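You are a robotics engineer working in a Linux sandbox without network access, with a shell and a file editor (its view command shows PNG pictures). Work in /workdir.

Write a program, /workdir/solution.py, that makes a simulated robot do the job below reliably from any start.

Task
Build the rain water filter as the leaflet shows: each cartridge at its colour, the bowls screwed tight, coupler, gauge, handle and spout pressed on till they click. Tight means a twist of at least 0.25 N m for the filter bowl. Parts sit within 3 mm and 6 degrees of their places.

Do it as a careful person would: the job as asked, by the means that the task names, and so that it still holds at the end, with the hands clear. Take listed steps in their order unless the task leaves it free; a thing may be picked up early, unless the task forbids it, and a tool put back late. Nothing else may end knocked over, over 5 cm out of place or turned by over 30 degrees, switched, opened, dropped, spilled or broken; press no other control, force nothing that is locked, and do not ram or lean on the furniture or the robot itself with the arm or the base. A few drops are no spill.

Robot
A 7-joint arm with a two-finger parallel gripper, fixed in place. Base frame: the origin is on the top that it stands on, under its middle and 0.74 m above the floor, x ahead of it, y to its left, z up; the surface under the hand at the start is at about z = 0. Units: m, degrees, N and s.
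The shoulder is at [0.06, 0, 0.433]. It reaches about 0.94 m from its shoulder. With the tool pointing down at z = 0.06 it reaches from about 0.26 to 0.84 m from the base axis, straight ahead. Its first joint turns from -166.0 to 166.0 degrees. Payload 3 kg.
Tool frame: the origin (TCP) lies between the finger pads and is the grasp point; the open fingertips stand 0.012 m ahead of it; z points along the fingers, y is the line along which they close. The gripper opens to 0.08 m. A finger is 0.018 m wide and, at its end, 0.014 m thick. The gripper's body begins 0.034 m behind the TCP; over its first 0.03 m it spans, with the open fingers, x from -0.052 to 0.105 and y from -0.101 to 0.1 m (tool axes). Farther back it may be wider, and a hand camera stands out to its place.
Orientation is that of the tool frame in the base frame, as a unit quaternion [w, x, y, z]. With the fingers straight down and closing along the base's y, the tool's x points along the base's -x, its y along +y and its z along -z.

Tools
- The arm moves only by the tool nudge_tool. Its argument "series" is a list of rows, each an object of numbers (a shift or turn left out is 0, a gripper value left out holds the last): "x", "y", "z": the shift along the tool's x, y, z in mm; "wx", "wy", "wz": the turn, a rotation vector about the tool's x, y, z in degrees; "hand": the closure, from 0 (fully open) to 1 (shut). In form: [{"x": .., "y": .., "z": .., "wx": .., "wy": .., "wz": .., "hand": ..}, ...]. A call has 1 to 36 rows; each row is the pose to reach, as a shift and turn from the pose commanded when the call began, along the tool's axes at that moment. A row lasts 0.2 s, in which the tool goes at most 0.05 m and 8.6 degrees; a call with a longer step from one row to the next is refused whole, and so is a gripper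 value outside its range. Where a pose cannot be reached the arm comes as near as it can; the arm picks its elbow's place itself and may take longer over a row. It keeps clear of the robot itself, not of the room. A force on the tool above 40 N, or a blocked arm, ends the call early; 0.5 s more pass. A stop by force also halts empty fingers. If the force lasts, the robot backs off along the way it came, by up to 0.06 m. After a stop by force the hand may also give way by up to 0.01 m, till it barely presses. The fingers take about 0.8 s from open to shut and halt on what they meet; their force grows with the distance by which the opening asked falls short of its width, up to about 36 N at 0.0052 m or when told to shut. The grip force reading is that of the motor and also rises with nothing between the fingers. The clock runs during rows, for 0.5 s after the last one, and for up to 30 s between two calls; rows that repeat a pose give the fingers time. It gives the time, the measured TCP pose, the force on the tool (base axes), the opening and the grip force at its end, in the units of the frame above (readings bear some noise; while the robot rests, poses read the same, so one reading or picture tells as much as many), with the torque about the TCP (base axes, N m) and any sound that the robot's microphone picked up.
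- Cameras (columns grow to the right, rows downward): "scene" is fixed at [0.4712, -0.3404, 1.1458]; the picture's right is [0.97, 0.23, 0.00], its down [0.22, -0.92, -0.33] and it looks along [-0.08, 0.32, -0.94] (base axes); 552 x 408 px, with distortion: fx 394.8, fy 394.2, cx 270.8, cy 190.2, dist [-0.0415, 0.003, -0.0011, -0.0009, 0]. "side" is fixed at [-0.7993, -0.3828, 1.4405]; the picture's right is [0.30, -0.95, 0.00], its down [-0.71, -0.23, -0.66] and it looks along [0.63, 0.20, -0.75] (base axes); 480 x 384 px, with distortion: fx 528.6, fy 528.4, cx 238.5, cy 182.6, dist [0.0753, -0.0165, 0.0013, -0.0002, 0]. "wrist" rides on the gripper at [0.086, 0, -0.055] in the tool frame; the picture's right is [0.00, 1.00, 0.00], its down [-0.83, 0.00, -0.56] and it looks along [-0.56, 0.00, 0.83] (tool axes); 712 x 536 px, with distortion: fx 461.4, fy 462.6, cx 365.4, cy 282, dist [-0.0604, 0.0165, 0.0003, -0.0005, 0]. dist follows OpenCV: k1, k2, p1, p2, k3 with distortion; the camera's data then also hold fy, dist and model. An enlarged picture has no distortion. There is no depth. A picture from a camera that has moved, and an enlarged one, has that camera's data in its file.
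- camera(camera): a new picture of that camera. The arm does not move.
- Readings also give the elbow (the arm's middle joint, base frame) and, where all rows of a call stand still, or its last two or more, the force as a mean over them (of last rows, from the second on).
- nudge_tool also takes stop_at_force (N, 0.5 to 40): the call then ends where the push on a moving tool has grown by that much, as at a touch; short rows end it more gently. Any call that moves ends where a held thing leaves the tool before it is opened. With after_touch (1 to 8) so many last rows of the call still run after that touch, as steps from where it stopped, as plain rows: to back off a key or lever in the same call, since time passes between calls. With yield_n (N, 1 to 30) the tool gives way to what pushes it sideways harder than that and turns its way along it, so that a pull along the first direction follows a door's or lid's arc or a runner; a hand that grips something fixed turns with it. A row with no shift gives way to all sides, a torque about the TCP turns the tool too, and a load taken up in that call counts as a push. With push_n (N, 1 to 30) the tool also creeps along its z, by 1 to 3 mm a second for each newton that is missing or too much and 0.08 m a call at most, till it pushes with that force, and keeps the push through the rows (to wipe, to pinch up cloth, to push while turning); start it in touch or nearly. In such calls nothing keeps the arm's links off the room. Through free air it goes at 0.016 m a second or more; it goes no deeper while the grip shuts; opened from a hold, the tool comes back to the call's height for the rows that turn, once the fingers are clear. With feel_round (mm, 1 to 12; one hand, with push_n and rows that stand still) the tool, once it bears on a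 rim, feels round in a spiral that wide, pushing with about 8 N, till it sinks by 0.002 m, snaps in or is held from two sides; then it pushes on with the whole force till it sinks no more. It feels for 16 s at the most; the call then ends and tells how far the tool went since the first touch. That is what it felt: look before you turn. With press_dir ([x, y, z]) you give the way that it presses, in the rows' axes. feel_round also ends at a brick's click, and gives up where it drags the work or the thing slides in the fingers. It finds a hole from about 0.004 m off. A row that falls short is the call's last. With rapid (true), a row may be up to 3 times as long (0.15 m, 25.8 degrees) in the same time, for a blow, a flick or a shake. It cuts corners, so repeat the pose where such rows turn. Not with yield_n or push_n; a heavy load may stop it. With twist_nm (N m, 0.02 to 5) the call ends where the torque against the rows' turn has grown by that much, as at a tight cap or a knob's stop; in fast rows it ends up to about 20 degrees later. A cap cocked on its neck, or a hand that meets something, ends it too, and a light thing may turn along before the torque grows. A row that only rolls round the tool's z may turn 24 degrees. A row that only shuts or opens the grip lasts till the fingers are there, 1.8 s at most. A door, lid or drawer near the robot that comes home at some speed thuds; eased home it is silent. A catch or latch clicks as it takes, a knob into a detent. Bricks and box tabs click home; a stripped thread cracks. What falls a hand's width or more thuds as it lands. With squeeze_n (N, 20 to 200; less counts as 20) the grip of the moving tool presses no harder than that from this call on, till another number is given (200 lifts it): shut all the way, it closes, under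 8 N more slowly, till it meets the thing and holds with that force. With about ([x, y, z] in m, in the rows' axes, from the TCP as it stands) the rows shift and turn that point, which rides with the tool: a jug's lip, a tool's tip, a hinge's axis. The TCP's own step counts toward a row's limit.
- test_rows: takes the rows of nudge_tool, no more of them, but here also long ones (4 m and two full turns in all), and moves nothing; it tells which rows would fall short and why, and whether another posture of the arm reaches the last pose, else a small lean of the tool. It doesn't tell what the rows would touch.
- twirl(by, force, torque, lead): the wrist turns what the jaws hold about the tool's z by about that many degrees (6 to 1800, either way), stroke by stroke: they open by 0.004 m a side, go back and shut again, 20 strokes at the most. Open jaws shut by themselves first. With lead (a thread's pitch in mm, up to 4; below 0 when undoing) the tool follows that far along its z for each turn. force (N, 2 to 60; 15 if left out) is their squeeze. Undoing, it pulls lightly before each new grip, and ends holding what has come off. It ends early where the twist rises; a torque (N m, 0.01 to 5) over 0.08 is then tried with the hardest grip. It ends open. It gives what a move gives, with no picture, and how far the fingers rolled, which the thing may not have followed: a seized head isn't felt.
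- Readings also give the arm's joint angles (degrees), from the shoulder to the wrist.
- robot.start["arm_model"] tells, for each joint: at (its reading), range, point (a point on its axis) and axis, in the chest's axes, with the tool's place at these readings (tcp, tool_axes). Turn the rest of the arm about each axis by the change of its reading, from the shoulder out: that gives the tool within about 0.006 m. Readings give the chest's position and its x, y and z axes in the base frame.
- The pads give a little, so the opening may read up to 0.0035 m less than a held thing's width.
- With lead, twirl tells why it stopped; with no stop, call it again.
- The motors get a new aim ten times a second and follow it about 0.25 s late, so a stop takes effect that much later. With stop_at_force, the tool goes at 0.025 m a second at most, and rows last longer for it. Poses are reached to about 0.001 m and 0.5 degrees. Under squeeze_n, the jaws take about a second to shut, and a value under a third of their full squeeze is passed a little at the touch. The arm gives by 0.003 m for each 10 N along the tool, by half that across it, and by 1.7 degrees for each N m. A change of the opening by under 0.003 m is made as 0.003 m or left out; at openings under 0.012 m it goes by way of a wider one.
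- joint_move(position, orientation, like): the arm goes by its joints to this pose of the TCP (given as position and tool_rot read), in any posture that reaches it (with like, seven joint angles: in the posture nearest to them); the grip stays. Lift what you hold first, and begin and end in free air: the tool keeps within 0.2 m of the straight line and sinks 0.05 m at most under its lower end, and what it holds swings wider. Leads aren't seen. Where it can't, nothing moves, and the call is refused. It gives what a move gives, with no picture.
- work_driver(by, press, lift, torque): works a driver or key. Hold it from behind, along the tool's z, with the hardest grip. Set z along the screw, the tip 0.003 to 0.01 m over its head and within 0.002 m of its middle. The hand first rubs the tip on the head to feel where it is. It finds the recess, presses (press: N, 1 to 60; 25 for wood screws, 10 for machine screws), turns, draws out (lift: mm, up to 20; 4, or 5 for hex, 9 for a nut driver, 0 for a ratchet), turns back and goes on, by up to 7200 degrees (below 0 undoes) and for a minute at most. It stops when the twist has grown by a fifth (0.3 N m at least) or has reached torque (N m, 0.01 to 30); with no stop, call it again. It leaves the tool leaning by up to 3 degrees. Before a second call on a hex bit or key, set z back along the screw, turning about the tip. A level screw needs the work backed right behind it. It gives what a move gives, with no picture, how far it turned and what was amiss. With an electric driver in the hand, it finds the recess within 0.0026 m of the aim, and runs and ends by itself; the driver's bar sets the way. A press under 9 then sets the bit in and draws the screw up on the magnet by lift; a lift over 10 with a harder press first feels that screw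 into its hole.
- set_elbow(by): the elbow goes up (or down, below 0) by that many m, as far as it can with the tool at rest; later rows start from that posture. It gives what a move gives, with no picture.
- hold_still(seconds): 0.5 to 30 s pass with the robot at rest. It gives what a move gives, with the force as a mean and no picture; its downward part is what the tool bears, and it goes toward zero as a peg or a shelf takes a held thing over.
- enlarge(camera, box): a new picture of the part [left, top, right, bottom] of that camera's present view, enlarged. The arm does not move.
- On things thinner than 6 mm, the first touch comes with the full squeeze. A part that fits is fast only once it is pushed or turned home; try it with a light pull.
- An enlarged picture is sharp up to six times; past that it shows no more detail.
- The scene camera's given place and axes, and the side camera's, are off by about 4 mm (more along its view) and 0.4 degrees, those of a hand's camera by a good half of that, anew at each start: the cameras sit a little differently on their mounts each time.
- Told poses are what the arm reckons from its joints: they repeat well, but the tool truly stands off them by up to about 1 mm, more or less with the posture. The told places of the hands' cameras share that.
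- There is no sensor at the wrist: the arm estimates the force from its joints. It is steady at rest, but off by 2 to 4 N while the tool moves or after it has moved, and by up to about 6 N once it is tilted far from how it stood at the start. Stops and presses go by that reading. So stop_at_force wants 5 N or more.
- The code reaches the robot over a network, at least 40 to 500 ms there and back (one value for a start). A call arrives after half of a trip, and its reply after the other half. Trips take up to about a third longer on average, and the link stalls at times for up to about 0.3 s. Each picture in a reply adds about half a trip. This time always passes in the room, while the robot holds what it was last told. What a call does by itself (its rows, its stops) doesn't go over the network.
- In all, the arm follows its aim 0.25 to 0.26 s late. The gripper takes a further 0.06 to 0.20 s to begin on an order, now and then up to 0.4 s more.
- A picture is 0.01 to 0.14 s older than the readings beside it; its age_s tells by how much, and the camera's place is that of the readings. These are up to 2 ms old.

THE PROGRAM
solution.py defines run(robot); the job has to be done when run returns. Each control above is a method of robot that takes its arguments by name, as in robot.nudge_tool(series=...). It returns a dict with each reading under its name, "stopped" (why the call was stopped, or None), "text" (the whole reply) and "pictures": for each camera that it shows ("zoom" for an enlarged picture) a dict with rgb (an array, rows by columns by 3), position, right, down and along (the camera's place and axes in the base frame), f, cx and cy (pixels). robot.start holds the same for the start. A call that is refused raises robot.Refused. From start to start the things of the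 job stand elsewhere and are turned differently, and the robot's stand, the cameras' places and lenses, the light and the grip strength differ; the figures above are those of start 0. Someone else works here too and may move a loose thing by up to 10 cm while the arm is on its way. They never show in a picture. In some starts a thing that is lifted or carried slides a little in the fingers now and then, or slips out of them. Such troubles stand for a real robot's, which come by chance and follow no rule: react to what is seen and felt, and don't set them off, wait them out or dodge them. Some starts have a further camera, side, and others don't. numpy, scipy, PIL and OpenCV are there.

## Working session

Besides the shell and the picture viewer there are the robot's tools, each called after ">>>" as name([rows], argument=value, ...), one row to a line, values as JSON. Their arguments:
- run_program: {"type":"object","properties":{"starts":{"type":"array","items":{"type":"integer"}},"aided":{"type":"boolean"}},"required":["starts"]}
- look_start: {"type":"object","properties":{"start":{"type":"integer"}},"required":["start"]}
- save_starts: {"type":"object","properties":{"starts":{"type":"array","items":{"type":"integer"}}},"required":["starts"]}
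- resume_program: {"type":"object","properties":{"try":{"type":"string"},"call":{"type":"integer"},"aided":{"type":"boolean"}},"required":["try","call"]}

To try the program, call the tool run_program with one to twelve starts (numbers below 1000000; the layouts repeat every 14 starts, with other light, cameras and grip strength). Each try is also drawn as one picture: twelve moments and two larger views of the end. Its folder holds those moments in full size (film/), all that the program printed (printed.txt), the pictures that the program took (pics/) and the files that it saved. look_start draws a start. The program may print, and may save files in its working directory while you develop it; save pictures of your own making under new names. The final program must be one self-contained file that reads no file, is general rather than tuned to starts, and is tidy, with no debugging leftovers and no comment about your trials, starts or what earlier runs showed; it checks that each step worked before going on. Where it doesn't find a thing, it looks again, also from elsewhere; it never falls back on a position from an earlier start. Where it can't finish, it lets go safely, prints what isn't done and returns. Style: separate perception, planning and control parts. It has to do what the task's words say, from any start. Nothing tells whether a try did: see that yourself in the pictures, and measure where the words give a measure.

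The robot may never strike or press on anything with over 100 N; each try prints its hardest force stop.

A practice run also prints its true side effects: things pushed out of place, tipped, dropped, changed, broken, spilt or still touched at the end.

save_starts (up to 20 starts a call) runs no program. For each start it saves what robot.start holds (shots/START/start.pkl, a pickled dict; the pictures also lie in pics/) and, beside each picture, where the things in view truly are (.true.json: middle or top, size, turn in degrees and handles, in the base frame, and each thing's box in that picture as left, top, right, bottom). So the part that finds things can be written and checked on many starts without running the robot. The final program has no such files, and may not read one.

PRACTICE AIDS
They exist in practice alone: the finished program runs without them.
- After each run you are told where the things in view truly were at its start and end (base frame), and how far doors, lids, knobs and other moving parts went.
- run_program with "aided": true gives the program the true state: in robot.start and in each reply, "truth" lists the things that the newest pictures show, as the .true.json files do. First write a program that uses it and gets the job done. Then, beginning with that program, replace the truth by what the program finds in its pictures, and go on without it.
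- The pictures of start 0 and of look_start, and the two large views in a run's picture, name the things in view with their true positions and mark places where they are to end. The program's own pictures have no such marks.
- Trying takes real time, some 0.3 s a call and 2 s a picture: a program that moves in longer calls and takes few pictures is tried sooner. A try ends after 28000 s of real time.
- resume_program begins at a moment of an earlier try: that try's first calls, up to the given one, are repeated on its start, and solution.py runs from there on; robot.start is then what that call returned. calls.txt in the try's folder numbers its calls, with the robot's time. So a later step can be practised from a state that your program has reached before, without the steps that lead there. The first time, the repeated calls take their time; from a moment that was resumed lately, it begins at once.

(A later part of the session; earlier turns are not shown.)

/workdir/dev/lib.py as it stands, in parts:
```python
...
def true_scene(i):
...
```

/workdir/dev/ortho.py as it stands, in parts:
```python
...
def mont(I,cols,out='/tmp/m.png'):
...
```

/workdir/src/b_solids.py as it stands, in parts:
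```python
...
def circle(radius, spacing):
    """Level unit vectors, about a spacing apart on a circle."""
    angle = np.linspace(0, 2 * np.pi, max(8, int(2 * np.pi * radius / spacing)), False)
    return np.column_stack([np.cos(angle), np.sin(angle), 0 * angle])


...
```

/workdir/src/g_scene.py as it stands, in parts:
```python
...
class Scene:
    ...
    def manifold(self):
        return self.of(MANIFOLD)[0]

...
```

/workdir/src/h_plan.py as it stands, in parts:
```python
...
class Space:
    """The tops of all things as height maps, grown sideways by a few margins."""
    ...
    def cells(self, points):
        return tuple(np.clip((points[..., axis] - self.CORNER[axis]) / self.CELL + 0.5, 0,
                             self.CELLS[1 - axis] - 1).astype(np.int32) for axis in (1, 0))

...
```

```bash
cd /workdir && cat src/f_find.py src/g_scene.py
```

```text
def colour_cast(views):
    """The light's tint: the one under which the most pixels are plain and the most are table."""
    tints = np.concatenate([view.tints()[::3, ::3].reshape(-1, 2) for view in views])
    cell, low = np.array([0.01, 0.003]), np.array([-1.0, -0.3])
    counts = ndimage.gaussian_filter(np.histogram2d(*((tints - low) / cell).T, np.arange(201) - 0.5)[0], 1.5)
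    casts = np.mgrid[-25:35, -25:25].reshape(2, -1).T * cell
    plain, table = (ndimage.map_coordinates(counts, ((casts + View.TINTS[paint] - low) / cell).T, order=1)
                    for paint in (PLAIN, TABLE))
    return casts[(plain * table).argmax()]


class Cover:
    """What the known things take up of a view: how high they stand, and in which paints."""

    def __init__(self, view, things, table=None):
        self.view = view
        self.top = np.full(view.rgb.shape[:2], -1.0, np.float32)
        self.paints = np.zeros((len(View.TINTS),) + self.top.shape, np.uint8)
        if table is not None:
            on_table = np.zeros(self.top.shape, np.uint8)
            self._fill(on_table, table, 1, 0)
            self.paints[:, on_table == 0] = 1
        hulls = [(paint, thing.pose(points)) for thing in things for paint, points in thing.kind.shape.hulls]
        for paint, points in sorted(hulls, key=lambda hull: hull[1][:, 2].max()):
            self._fill(self.top, points, points[:, 2].max(), 0.001)
            for alike in {PLAIN: (PLAIN, GLASS), GLASS: (PLAIN, GLASS, BLUE), BLUE: (PLAIN, GLASS, BLUE),
                          GREEN: (PLAIN, GREEN)}.get(paint, (paint,)):
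                self._fill(self.paints[alike], points, 1, 0.003)
        for shape, pose in view.hand:
            for _, points in shape.hulls:
                self._fill(self.top, pose(points), 9.0, 0.003)

    def _fill(self, image, points, value, skin):
        points = points[(points - self.view.pose.p) @ self.view.pose.axis > 0.02]
        if len(points) > 2:
            hull = cv2.convexHull(np.round(self.view.project(points)).astype(np.int32))
            cv2.fillConvexPoly(image, hull, float(value))
            cv2.polylines(image, [hull], True, float(value), 1 + int(2 * skin / self.view.pixel_size(points.mean(0))))

    def evidence(self, pixels, heights, paints):
        """How well points at some pixels and heights show their paints, and whether the view can tell."""
        row, column, inside = self.view.cells(pixels)
        telling = inside & (heights > self.top[row, column] - 0.004) & (self.paints[paints, row, column] == 0)
        return self.view.paints[paints, row, column] / np.float32(255), telling


class Plan:
    """The paints that some views show on a level plane: from -0.5 to 0.5, and 0 where none can tell."""

    CELL, CORNER, CELLS = 0.004, np.array([-0.5, -1.15]), (576, 450)

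    def __init__(self, covers, height):
        rows, columns = np.indices(self.CELLS)
        points = np.dstack([np.dstack([columns, rows]) * self.CELL + self.CORNER, np.full(self.CELLS, height)])
        paints = np.arange(len(View.TINTS))[:, None, None]
        shown, telling = np.moveaxis([cover.evidence(cover.view.project(points), height, paints) for cover in covers], 1, 0)
        mean = ((shown - 0.5) * telling).sum(0) / np.maximum(telling.sum(0), 1)
        self.paints = ((mean + np.where(telling, shown - 0.5, mean).min(0)) / 2).astype(np.float32)

    def table_corners(self):
        """The rectangle round the big patches of bare table."""
        bare = cv2.GaussianBlur(self.paints[TABLE], (0, 0), 1.0) > 0.35
        _, labels, stats, _ = cv2.connectedComponentsWithStats(
            cv2.morphologyEx(bare.astype(np.uint8), cv2.MORPH_OPEN, np.ones((7, 7), np.uint8)))
        areas = stats[:, cv2.CC_STAT_AREA]
        patch = np.argwhere((labels > 0) & (areas[labels] > 0.1 * areas[1:].max()))[:, ::-1]
        corners = cv2.boxPoints(cv2.minAreaRect(patch.astype(np.int32))) * self.CELL + self.CORNER
        return np.column_stack([corners, np.zeros(4)])

    def match(self, kind):
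        """The pose at which the top of a big, flat thing best fits the plan."""
        points, normals, paints = kind.shape.surface(self.CELL / 2)
        order = [index for index in np.argsort(points[:, 2]) if normals[index, 2] > 0.7]
        half = int(kind.shape.size / self.CELL) + 6
        best = (-np.inf, None)
        for yaw in range(0, 360 // len(kind.twins), 3):
            top = np.full((2 * half + 1,) * 2, -1)
            columns, rows = np.round(points[order] @ turn(Z, yaw).T / self.CELL + half).astype(int).T[:2]
            top[rows, columns] = paints[order]
            halo = ndimage.binary_dilation(top >= 0, iterations=5) & ~ndimage.binary_dilation(top >= 0)
            score = 0.0
            for paint in np.unique(paints):
                weights = (top == paint) / (top == paint).sum()
                weights = weights - halo / halo.sum() if paint == kind.paint else 0.3 * weights
                score = score + cv2.filter2D(self.paints[paint], -1, weights, borderType=cv2.BORDER_CONSTANT)
            if score.max() > best[0]:
                row, column = np.unravel_index(score.argmax(), score.shape)
                best = (score.max(), Pose([*(np.array([column, row]) * self.CELL + self.CORNER), 0], turn(Z, yaw)))
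        return best


class PaintSearch:
    """Looks for things of a kind: poses at which its paints fill its outline and end there."""

    def __init__(self, kind, covers, random):
        self.kind, self.covers, self.random = kind, covers, random
        points, normals, paints = kind.shape.surface(kind.shape.size / 24)
        rank = self.random.random(len(points)) * np.bincount(paints)[paints] ** 0.6
        some = np.argsort(rank)[:220]
        self.points, self.normals, self.paints = points[some], normals[some], paints[some]
        self.halo = 0.001 + 0.03 * kind.shape.size

    def scores(self, R, p):
        """A score up to 1 for each pose, and how many views' worth of evidence it rests on."""
        points = self.points @ R.transpose(0, 2, 1) + p[:, None]
        normals = self.normals @ R.transpose(0, 2, 1)
        outward = circle(1.0, 0.35)[:, :2]
        sums = np.zeros((4, len(p)))
        for cover in self.covers:
            view = cover.view
            near = np.flatnonzero(view.contains(view.project(points[:, :8])).any(1))
            pixels, heights, sight = view.project(points[near]), points[near, :, 2], view.pose.p - p[near]
            area = np.maximum(np.einsum("hni,hi->hn", normals[near], sight), 0) + 1e-9
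            shown, telling = cover.evidence(pixels, heights, self.paints)
            weight = telling * area / area.sum(1, keepdims=True)
            sums[:2, near] += [(weight * shown).sum(1), weight.sum(1)]
            rim = np.arange(len(near))[:, None], (pixels @ outward.T).argmax(1)
            halo = 1.5 + self.halo * view.focal[0] / np.linalg.norm(sight, axis=1)
            shown, telling = cover.evidence(pixels[rim] + halo[:, None, None] * outward, heights[rim], self.kind.paint)
            sums[2:, near] += [(telling * shown).mean(1), telling.mean(1)]
        return (sums[0] - sums[2] * (sums[1] + 0.1) / (sums[3] + 0.1)) / (sums[1] + 0.15), sums[1]

    def score(self, pose):
        return tuple(float(value[0]) for value in self.scores(pose.R[None], pose.p[None]))

    def proposals(self, rests, level, allowed, count):
        """Resting poses that put some point of the thing on an unexplained pixel of its paint."""
        own = self.points[self.paints == self.kind.paint]
        found = [(np.zeros((0, 3, 3)), np.zeros((0, 3)))]
        for cover in self.covers:
            free = (cover.view.paints[self.kind.paint] > 150) & (cover.paints[self.kind.paint] == 0) & (cover.top < 1)
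            free = cv2.morphologyEx(free.astype(np.uint8), cv2.MORPH_OPEN, np.ones((2, 2), np.uint8))
            pixels = np.argwhere(free)[:, ::-1].astype(float)
            pixels = pixels[allowed(cover.view.at_height(pixels, self.kind.shape.size / 4), self.kind.shape.size)]
            if len(pixels) == 0:
                continue
            pixels = self.random.choice(pixels, min(count // len(self.covers), 3 * len(pixels)))
            rest = self.random.integers(len(rests), size=len(pixels))
            yaws = Rotation.from_rotvec(np.outer(self.random.uniform(0, 2 * np.pi, len(pixels)), Z)).as_matrix()
            R = yaws @ np.array([pose.R for pose in rests])[rest]
            foot = np.array([pose.p[2] for pose in rests])[rest]
            arm = np.einsum("hij,hj->hi", R, self.random.choice(own, len(pixels)))
            p = cover.view.at_height(pixels, foot + arm[:, 2]) - arm
            p = cover.view.at_height(pixels, level(p + R @ self.kind.shape.centre) + foot + arm[:, 2]) - arm
            keep = allowed(p + R @ self.kind.shape.centre, 0.0)
            found.append((R[keep], p[keep]))
        return joined(found)

    def polish(self, pose, reach=0.3):
        """Slides and turns a pose on its top to the best score near it."""
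        best, width = -1.0, reach
        for _ in range(5):
            moves = np.vstack([np.zeros(4), self.random.normal(size=(40, 4)) * width])
            moves *= [self.kind.shape.size / 2, self.kind.shape.size / 2, 0.006 * (pose.p[2] > 0.012), 1.0]
            turns = Rotation.from_rotvec(np.outer(moves[:, 3], Z)).as_matrix()
            centre = pose(self.kind.shape.centre)
            R, p = turns @ pose.R, centre + turns @ (pose.p - centre) + moves[:, :3]
            scores = self.scores(R, p)[0]
            best, pose, width = scores.max(), Pose(p[scores.argmax()], R[scores.argmax()]), 0.55 * width
        return best, pose

    def run(self, allowed, level, seeds, keep, count=2400):
        """Distinct (score, pose) pairs, the best first. The seeds are poses that are likely anyway."""
        R, p = joined([self.proposals(self.kind.rests, level, allowed, count),
                       *[(pose.R[None], pose.p[None]) for pose in seeds]])
        if len(p) == 0:
            return []
        scores, centres = self.scores(R, p)[0], p + R @ self.kind.shape.centre
        found = []
        while len(found) < keep and scores.max() > 0.1:
            best = scores.argmax()
            found.append(self.polish(Pose(p[best], R[best])))
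            near = np.linalg.norm(centres - centres[best], axis=1) < self.kind.shape.size
            alike = (R[:, :, 2] @ R[best][:, 2] > 0.85) & (self.kind.round | (R[:, :, 0] @ R[best][:, 0] > 0.7))
            scores[near] -= 0.1
            scores[near & alike] = -1.0
        return sorted(found, key=lambda pair: -pair[0])


def brightness(view, points):
    """The log brightness of those points that a view shows."""
    rows, columns, _ = view.cells(view.project(points[view.visible(points)]))
    return np.log(view.rgb[rows, columns].mean(-1) + 8.0)


def dial_turned(view, pose):
    """The gauge's pose, turned about its axis as the red and the green arc of its dial show."""
    out = circle(1.0, 0.02)
    ring = np.concatenate([out * radius + 0.038 * Z for radius in np.arange(0.010, 0.016, 0.0005)])
    rows, columns, _ = view.cells(view.project(pose(ring)))
    green = view.tints()[rows, columns, 1] - view.cast[1]
    arc = bearing(unit(np.clip(green, 0.05, 0.15) @ ring - 0.05 * ring.sum(0)))
    return pose @ Pose(R=turn(Z, arc - GREEN_ARC))


class Scene:
    """What is known of the table and of the things on it."""

    FURNITURE = {MANIFOLD: DECK, HOLDER: HOLDER_TOP, RACK: 0.01, BOARD: 0.002}
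    SURE, LIKELY = 0.5, 0.38  # shares of edges that are met

    def __init__(self):
        self.things, self.table = [Thing(STAND, Pose(), fixed=True)], None
        self.random = np.random.default_rng(0)

    def of(self, kind):
        return [thing for thing in self.things if thing.kind is kind]

    @property
    def manifold(self):
        return self.of(MANIFOLD)[0]

    def missing(self):
        return [kind for kind, count in PARTS.items() if len(self.of(kind)) < count]

    def covers(self, views, but=None):
        return [Cover(view, [thing for thing in self.things if thing is not but], self.table) for view in views]

    def screens(self, point, but=None):
        """The bodies that may hide something at a point."""
        return [thing.body for thing in self.things if thing is not but
                and np.linalg.norm(thing.centre - point) < thing.kind.shape.size + 0.15]

    def level(self, points):
        """The height of the top that things at these points would rest on."""
        heights = np.zeros(len(points))
        for kind, top in ((RACK, RACK_TOP), (HOLDER, HOLDER_TOP), (MANIFOLD, DECK)):
            for thing in self.of(kind):
                heights[(np.abs(thing.pose.inverse()(points)) < kind.shape.bounds[1])[:, :2].all(1)] = top
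        return heights

    def holes(self, kind):
        """The upright poses that the block of fittings offers a part."""
        return [holder.pose @ Pose((HOLDER_PITCH * x, HOLDER_PITCH * y, HOLDER_TOP - kind.stem), turn(Z, yaw))
                for holder in self.of(HOLDER) for x, y in itertools.product((-1, 0, 1), repeat=2)
                for yaw in range(0, 1 if kind.round else 360, 15)]

    def find_furniture(self, views):
        """Finds the table and the big things, and brings the views into line with them."""
        if self.table is None:
            self.table = Plan(self.covers(views), 0.0).table_corners()
        self.things = [thing for thing in self.things if thing.fixed or thing.kind in PARTS]
        for kind, height in self.FURNITURE.items():
            if not self.of(kind):
                score, pose = Plan(self.covers(views), height).match(kind)
                spread = doubt(np.array([0.025, 0.025, 0]) * kind.shape.size, (0, 0, 2))
                fit = max((EdgeFitter(views, kind.shape, pose @ Pose(R=turn(Z, yaw)), spread).run(800)
                           for yaw in (0, 180)), key=lambda fit: fit.support)
                if score > 0.3 and fit.support > 0.25:
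                    self.things.append(Thing(kind, fit.pose))
        fit_mount(views, [thing for thing in self.things if thing.kind in self.FURNITURE], doubt(0, (0.01, 0.2, 0.2)))
        return all(map(self.of, self.FURNITURE))

    def candidates(self, views, kind, allowed, known=None, keep=12):
        """Fits of a kind that the views suggest, the best first. A known thing is one that is looked for anew."""
        seeds = self.holes(kind) + ([known.pose] if known else [])
        seeds = [pose for pose in seeds if allowed(pose(kind.shape.centre)[None], 0.0)[0]]
        search = PaintSearch(kind, self.covers(views, known), self.random)
        poses = [pose for score, pose in search.run(allowed, self.level, seeds, keep) if score > 0.25]
        for centre in [pose(kind.shape.centre) for pose in poses if kind is PLUG]:
            if all(pose.axis[2] < 0.99 or np.linalg.norm(pose(kind.shape.centre) - centre) > 0.01 for pose in poses):
                poses.append(search.polish(Pose([*centre[:2], *self.level(centre[None])]))[1])
        fits = [self.fit_resting(views, kind, pose, known) for pose in poses]
        return sorted((fit for fit in fits if fit.support > self.LIKELY), key=lambda fit: -(
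            fit.support + 0.5 * search.score(fit.pose)[0] + 0.1 * (fit.pose.axis[2] > 0.99)))

    def fit_resting(self, views, kind, pose, known=None, tries=200):
        spread = doubt((0.002, 0.002, 0.0005), (0.5, 0.5, 4) if abs(pose.axis[2]) < 0.99 else (0, 0, 4 * (not kind.round)))
        return EdgeFitter(views, kind.shape, pose, spread, screens=self.screens(pose.p, known)).run(tries)

    def overlaps(self, kind, pose, but=None):
        points = pose(kind.shape.points(kind.shape.size / 6))
        return any((shape.distance(other.inverse()(points)) < -0.003).mean() > 0.03 or
                   (shape is kind.shape and np.linalg.norm(other(shape.centre) - pose(shape.centre)) < 0.02)
                   for shape, other in self.screens(pose.p, but) if shape is not HOLDER.shape)

    def find_parts(self, views):
        """Adds the missing parts that the views show: first the plain cases, then the doubtful ones."""
        for least in (self.SURE, self.SURE, self.LIKELY):
            for kind in self.missing():
                for fit in self.candidates(views, kind, lambda points, slack: np.hypot(*points.T[:2]) < 1.1):
                    if kind in self.missing() and fit.support > least and not self.overlaps(kind, fit.pose):
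                        self.things.append(Thing(kind, fit.pose))

    def shade(self, views, thing):
        """How bright the side of a cartridge is, against the table about it."""
        points, normals, _ = thing.kind.shape.surface(0.004)
        side = normals[:, :2] @ np.ones(2) != 0
        side &= (points * normals).sum(1) > 0.015
        points, normals = thing.pose(points[side]), normals[side] @ thing.pose.R.T
        shades = []
        for view in views:
            own = brightness(view, points[(unit(view.pose.p - points) * normals).sum(1) > 0.15])
            table = np.log(view.rgb[view.paints[TABLE] > 150].mean(-1) + 8.0)
            if len(own) and len(table):
                shades += list(own - np.median(table))
        return np.median(shades) if shades else 0.0

    def label_shades(self, views):
        """How bright the colour label at each boss is, against the deck beside it."""
        patch = np.array([(x, y, DECK) for x in steps(-0.016, 0.016, 0.004) for y in (-0.002, 0.0, 0.002)])
        shades = []
        for x in BOSS_X:
            pairs = [[brightness(view, self.manifold.pose(patch + (x + shift, LABEL_Y, 0))) for shift in (0, 0.047)]
                     for view in views]
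            shades.append(np.median([np.median(label) - np.median(deck) for label, deck in pairs if len(label) and len(deck)]))
        return shades
```

```bash
cd /workdir && cat dev/lib.py dev/ortho.py dev/spy.py /tmp/t3.py /tmp/t4.py; cat solution.py | tail -50
```

```text
import pickle,glob,time,json,sys
for _f in sorted(glob.glob('/workdir/src/*.py'))+['/workdir/dev/ortho.py']: exec(compile(open(_f).read(),_f,'exec'))
np.set_printoptions(suppress=True,linewidth=200,precision=4)
def undistorted(p):
    if 'dist' not in p or not np.any(p['dist']): return p
    K=np.array([[p['f'],0,p['cx']],[0,p.get('fy',p['f']),p['cy']],[0,0,1]]); q=dict(p); q['rgb']=cv2.undistort(p['rgb'],K,np.array(p['dist'],float)); q.pop('dist'); return q
def truth_of(i):
    T={}
    for f in glob.glob(f'/workdir/shots/{i}/pics/*.true.json'):
        for t in json.load(open(f))['things']: T[(t['name'],tuple(t['centre']))]=t
    return list(T.values())
PAL=np.array([(200,200,200),(255,220,150),(255,60,0),(0,200,0),(0,0,255),(0,220,255),(60,140,200),(30,40,70)],float)
def paint_pic(v): return (np.einsum('khw,kc->hwc',v.paints/255.,PAL)).astype(np.uint8)
def sweep_of(i):
    d=glob.glob(f'/workdir/runs/0[12][09]_start{14+i}/calls.pkl')[0]; C=pickle.load(open(d,'rb')); out=[]; last=None
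    for n,kw,r in C:
        if n=='enlarge':
            if kw['camera']=='wrist': out.append((r['pictures']['zoom'],last))
        else: last=r
    return out
def sweep_views(i,**kw): return [View(p,hand=[(fingers(80),Pose.of_reading(r)),(HAND_BODY,Pose.of_reading(r))][:1],**kw) for p,r in sweep_of(i)]
HAND_BODY=None
KINDS={k.name:k for k in globals().copy().values() if isinstance(k,Kind)}
def furn(i):
    cast,tab,T=pickle.load(open('/tmp/furn.pkl','rb'))[i]
    return sweep_views(i,cast=cast),tab,[Thing(KINDS[n],Pose(p,R)) for n,p,R in T]
def furn2(i):
    cast,tab,T,m=pickle.load(open('/tmp/furn2.pkl','rb'))[i]
    return sweep_views(i,cast=cast,mount=Pose(*m)),tab,[Thing(KINDS[n],Pose(p,R)) for n,p,R in T]
def crops(V,p,half=.08,size=260,items=(),n=3):
    out=[]
    for v in sorted(V,key=lambda v:np.linalg.norm(v.project(p)-v.size/2)):
        u=v.project(p)
        if not v.contains(u) or not v.visible(p[None])[0]: continue
        h=half/v.pixel_size(p); sc=size/2/h; im=overlay(v,items,sc,False)
        out.append(cv2.getRectSubPix(im,(size,size),tuple((u*sc).astype(float)))[::-1,::-1])
    return out[:n]
def scene_of(i):
    tab,T=pickle.load(open(f'/workdir/dev/scene{i}.pkl','rb')); S=Scene(); S.table=tab; S.things=[Thing(KINDS[n],Pose(p,R),n in('stand','manifold')) for n,p,R in T]; return S
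TNAMES={'seal':'bowl seal','cartridge':'cartridge','plug':'plug','strainer':'strainer','bowl':'filter bowl','coupler':'coupler','gauge':'gauge','handle':'handle','spout':'spout'}
def true_scene(i):
    S=scene_of(i); TR=truth_of(i); old=S.things[5:]; S.things=S.things[:5]
    for k in PARTS:
        for t in [x for x in TR if x['name'].endswith(TNAMES[k.name])]:
            c=np.array(t['centre']); R=turn(Z,t['yaw'])
            if t['tilt']>5:
                o=min([x for x in old if x.kind is k],key=lambda x:np.linalg.norm(x.centre-c)); a=o.pose.axis*(1 if abs(angle_between(o.pose.axis,Z)-t['tilt'])<10 else -1)
                rest=min(k.rests,key=lambda r:abs(angle_between(r.axis,Z)-t['tilt'])); P=Pose(R=turn(Z,bearing(a)))@rest; P=P.shifted((c-P(k.shape.centre))*[1,1,0])
            else: P=Pose([c[0],c[1],t['foot_top_z'][0]],R)
            if k is not SPOUT: S.things.append(Thing(k,P)); S.things[-1].name=t['name']
        if len(S.of(k))<PARTS[k] and k is not SPOUT: S.things+=[x for x in old if x.kind is k]
    g=S.of(GAUGE)[0].pose; H=Pose([*g.p[:2],0],g.R); S.of(HOLDER)[0].pose=H; S.things.append(Thing(SPOUT,H@Pose([.062,.062,.007])))
    return S
def seats_of(M):
    out=[(SEAL,M@Pose([x,0,.04])) for x in BOSS_X]+[(CARTRIDGE,M@Pose([x,0,.058])) for x in BOSS_X]+[(PLUG,M@Pose([x,0,.138])) for x in BOSS_X]+[(BOWL,M@Pose([x,0,.045])) for x in BOSS_X]
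    return out+[(STRAINER,M@Pose([*INLET,.062])),(COUPLER,M@Pose([*INLET,.05])),(GAUGE,M@Pose([*GAUGE_PORT,.042],turn(Z,180))),(HANDLE,M@Pose([*TAP_STEM,.052])),(SPOUT,M@Pose([*SPOUT_PORT,.044],turn(Z,90)))]
def ortho(view,pose,ext,res,grid=10):
    """picture of the plane z=0 of pose; ext=(x0,x1,y0,y1) mm; x right, y up"""
    xs=np.arange(ext[0],ext[1],res); ys=np.arange(ext[3],ext[2],-res)
    gx,gy=np.meshgrid(xs,ys); P=pose(np.stack([gx,gy,0*gx],-1).reshape(-1,3)/1000)
    uv=view.project(P).reshape(gx.shape+(2,)).astype(np.float32)
    im=cv2.remap(view.rgb,uv[...,0],uv[...,1],cv2.INTER_LINEAR)[:,:,::-1].astype(np.uint8).copy()
    ov=im.copy()
    for x in range(int(np.ceil(ext[0]/grid))*grid,int(ext[1]),grid):
        u=int(round((x-ext[0])/res)); cv2.line(ov,(u,0),(u,len(ys)),(0,255,255),1); cv2.putText(im,str(x),(u+1,len(ys)-3),0,0.35,(0,255,255),1); cv2.putText(ov,str(x),(u+1,len(ys)-3),0,0.35,(0,255,255),1)
    for y in range(int(np.ceil(ext[2]/grid))*grid,int(ext[3]),grid):
        v=int(round((ext[3]-y)/res)); cv2.line(ov,(0,v),(len(xs),v),(0,255,255),1); cv2.putText(im,str(y),(1,v-2),0,0.35,(0,255,255),1); cv2.putText(ov,str(y),(1,v-2),0,0.35,(0,255,255),1)
    return cv2.addWeighted(im,0.7,ov,0.3,0)
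def side(view,xy,ext,res,grid=5):
    p=np.array([xy[0],xy[1],0.]); n=view.pose.p-p; n[2]=0; n=unit(n)
    return ortho(view,Pose(p,np.column_stack([np.cross(Z,n),Z,n])),ext,res,grid)
def mont(I,cols,out='/tmp/m.png'):
    rows=[I[i:i+cols] for i in range(0,len(I),cols)]
    H=[max(i.shape[0] for i in r) for r in rows]; W=max(sum(i.shape[1]+3 for i in r) for r in rows)
    M=np.zeros((sum(H)+3*len(H),W,3),np.uint8); y=0
    for r,h in zip(rows,H):
        x=0
        for i in r: M[y:y+i.shape[0],x:x+i.shape[1]]=i; x+=i.shape[1]+3
        y+=h+3
    cv2.imwrite(out,M)
def overlay(view,items,scale=1,flip=True,occ=()):
    im=cv2.resize(view.rgb[:,:,::-1].astype(np.uint8),None,fx=scale,fy=scale,interpolation=cv2.INTER_CUBIC if scale>1 else cv2.INTER_AREA)
    for sh,pose in items:
        for u in view.outline(sh,pose,occ)[1]:
            cv2.circle(im,(int(round(((u[0]+.5)*scale-.5)*16)),int(round(((u[1]+.5)*scale-.5)*16))),12,(0,255,0),-1,cv2.LINE_AA,4)
    return im[::-1,::-1].copy() if flip else im
import pickle
class Spy:
    def __init__(s,robot): s.robot=robot; s.Refused=robot.Refused; s.calls=[]; s.start=robot.start
    def __getattr__(s,name):
        def f(**kw):
            r=getattr(s.robot,name)(**kw); s.calls.append((name,kw,r)); return r
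        return f
exec(open('/workdir/dev/lib.py').read())
NAMES={'seal':'bowl seal','cartridge':'cartridge','plug':'plug','strainer':'strainer','bowl':'filter bowl','coupler':'coupler','gauge':'gauge','handle':'handle','spout':'spout'}
for i in map(int,sys.argv[1:]):
    V=sweep_views(i); TR=truth_of(i); t=time.time(); cast=colour_cast(V)
    for v in V: v.adjust(Pose(),cast)
    S=Scene(); ok=S.find_furniture(V); t1=time.time(); S.find_parts(V); s=''; H=S.of(HOLDER)[0].pose
    for th in S.things[5:]:
        k=th.kind; p=th.pose; c=th.centre; tr=[x for x in TR if x['name'].endswith(NAMES[k.name])]
        d=min(tr,key=lambda x:np.linalg.norm(x['centre']-c)) if tr else None
        e=np.linalg.norm(d['centre']-c)*1000 if d else -1; dt=angle_between(p.axis,Z)-d['tilt'] if d else 0
        if k is SPOUT: e=np.linalg.norm(np.abs(H.inverse()(p.p))-[.062,.062,.007])*1000; dt=angle_between(p.axis,Z)
        if e>4 or e<0 or abs(dt)>5: s+=' %s(%.0f,%d)'%(k.name,e,dt)
        if k is CARTRIDGE: s+=' %s=%.2f'%(d['name'][:3],S.shade(V,th))
        if k is GAUGE: s+=' dial %s'%[round(wrap(bearing(dial_turned(v,p).R[:,0])-d['yaw'])) for v in V if v.visible(c[None])[0]]
    print(i,ok,[k.name for k in S.missing()],s,np.round(S.label_shades(V),2),'%.1f+%.1f'%(t1-t,time.time()-t1))
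    pickle.dump((S.table,[(t.kind.name,t.pose.p,t.pose.R) for t in S.things]),open(f'/workdir/dev/scene{i}.pkl','wb'))
exec(open('/workdir/dev/lib.py').read())
arm=Arm(pickle.load(open('/workdir/shots/0/start.pkl','rb')))
t=time.time(); n={k.name:len(grasps(k)) for k in PARTS}
if sys.argv[1]=='0': print(n,'%.1f'%(time.time()-t))
for i in map(int,sys.argv[1:]):
    S=true_scene(i); s=''; T0=time.time()
    for k,seat in seats_of(S.manifold.pose):
        part=[t for t in S.of(k) if not t.fixed]; part=min(part,key=lambda t:np.linalg.norm(t.centre-seat.p)) if k is not CARTRIDGE else [t for t in part if t.name.startswith(['mesh','sed','carb'][3-len(part)])][0]
        s+=' '+k.name[:3]
        for step in range(3):
            t=time.time(); tr=Planner(arm,S,part).next_transfer(seat)
            if tr is None: s+=':FAIL'; break
            tl=lambda st:angle_between(st.tool.axis,-Z)
            s+=':%.1f'%tr.cost+('(%.0f>%.0f)'%(tl(tr.pick),tl(tr.place)) if tl(tr.pick)+tl(tr.place)>5 else '')+('[%.0fs]'%(time.time()-t) if time.time()-t>4 else ''); part.pose=tr.goal
            if np.linalg.norm(tr.goal.p-seat.p)<1e-6: break
        part.pose=seat; part.fixed=True
    print(i,s,'%.0fs'%(time.time()-T0),flush=True)
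                information, pull, support = prior.copy(), -prior @ offset[self.free], 0.0
                for jacobian, miss, strength, sigma in measured:
                    jacobian = jacobian[:, self.free]
                    trust = strength * np.exp(-0.5 * ((miss - jacobian @ step) / sigma) ** 2)
                    support += trust.sum() / count
                    weight = trust * min(1.0, 60 / max(len(miss), 1)) / (0.6 * sigma) ** 2
                    information += jacobian.T @ (jacobian * weight[:, None])
                    pull += jacobian.T @ (miss * weight)
                step = np.linalg.solve(information, pull)
            offset[self.free] += step
        covariance = np.zeros((6, 6))
        covariance[np.ix_(self.free, self.free)] = np.linalg.inv(information)
        return Fit(self.pose_at(offset), support, covariance)

    def run(self, tries=1500):
        """The better of a fit from the guess and one from a search about it."""
        fits = [self.refine(np.zeros(6))] + ([self.refine(self.search(tries))] if tries else [])
        return max(fits, key=lambda fit: fit.support)


import pickle
class Spy:
    def __init__(s,robot): s.robot=robot; s.Refused=robot.Refused; s.calls=[]; s.start=robot.start
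    def __getattr__(s,name):
        def f(**kw):
            r=getattr(s.robot,name)(**kw); s.calls.append((name,kw,r)); return r
        return f
def survey_pose(b,r=.5,z=.76,lean=-1):
    out=heading(b); along=-Z*math.cos(math.radians(lean))+out*math.sin(math.radians(lean)); dn=unit(-out-along*(along@-out))
    return Pose(np.array([.06,0,z])+r*out,np.column_stack([np.cross(dn,along),dn,along]))@CAMERA.inverse()
def run(robot):
    robot=Spy(robot); arm=Arm(robot.start)
    try:
        r=robot.nudge_tool(series=[{'z':-40*(i+1)} for i in range(4)])
        bs=[-100,-60,-20,20,60,100]
        if r['position'][1]>0: bs=bs[::-1]
        for b in bs:
            P=survey_pose(b); Q=arm.postures(P); q=Q[(np.abs(Q[:,2])+np.abs(Q[:,4])).argmin()]
            def go(q,depth=0):
                nonlocal r
                P=arm.tool(q)
                try: r=robot.joint_move(position=P.p.tolist(),orientation=P.quaternion(),like=list(map(float,q)))
                except robot.Refused as e:
                    print('refused',b,depth)
                    if depth>1: raise
                    go((np.array(r['joint angles'])+q)/2,depth+1); go(q,depth+1)
            go(q); robot.enlarge(camera='wrist',box=[0,0,712,536])
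        robot.enlarge(camera='scene',box=[0,0,552,408])
    except Exception as e: print('FAILED',str(e)[:200])
    pickle.dump(robot.calls,open('calls.pkl','wb'))
```

View /workdir/start0/pics/000_scene.png

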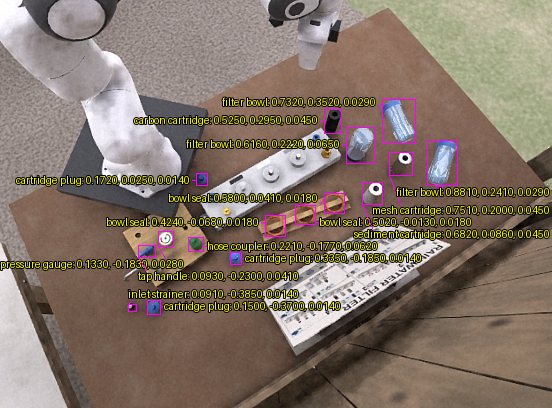

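```bash
cd /workdir && cat > /tmp/d1.py <<'E'
exec(open('/workdir/dev/lib.py').read())
I=[]
for i in range(13):
    S=true_scene(i); sp=Space(S); h=sp.maps[0]
    im=np.clip(h/0.15,0,1); im=cv2.applyColorMap((im**.6*255).astype(np.uint8),cv2.COLORMAP_TURBO)
    for r in (.3,.8): cv2.circle(im,tuple(map(int,sp.cells(np.array([.06,0,0]))[::-1])),int(r/.002),(255,255,255),1)
    M=S.manifold.pose; c=sp.cells(M(np.array([.2,0,0]))); cv2.putText(im,'in',(int(c[1]),int(c[0])),0,.8,(255,255,255),2)
    im=im[150:1050,220:780][::-1]; im=cv2.resize(im,None,fx=.62,fy=.62,interpolation=cv2.INTER_AREA); cv2.putText(im,str(i),(5,25),0,.9,(255,255,255),2); I.append(im)
mont(I[:10],5)
E
python /tmp/d1.py
```

```text
(no output)
```

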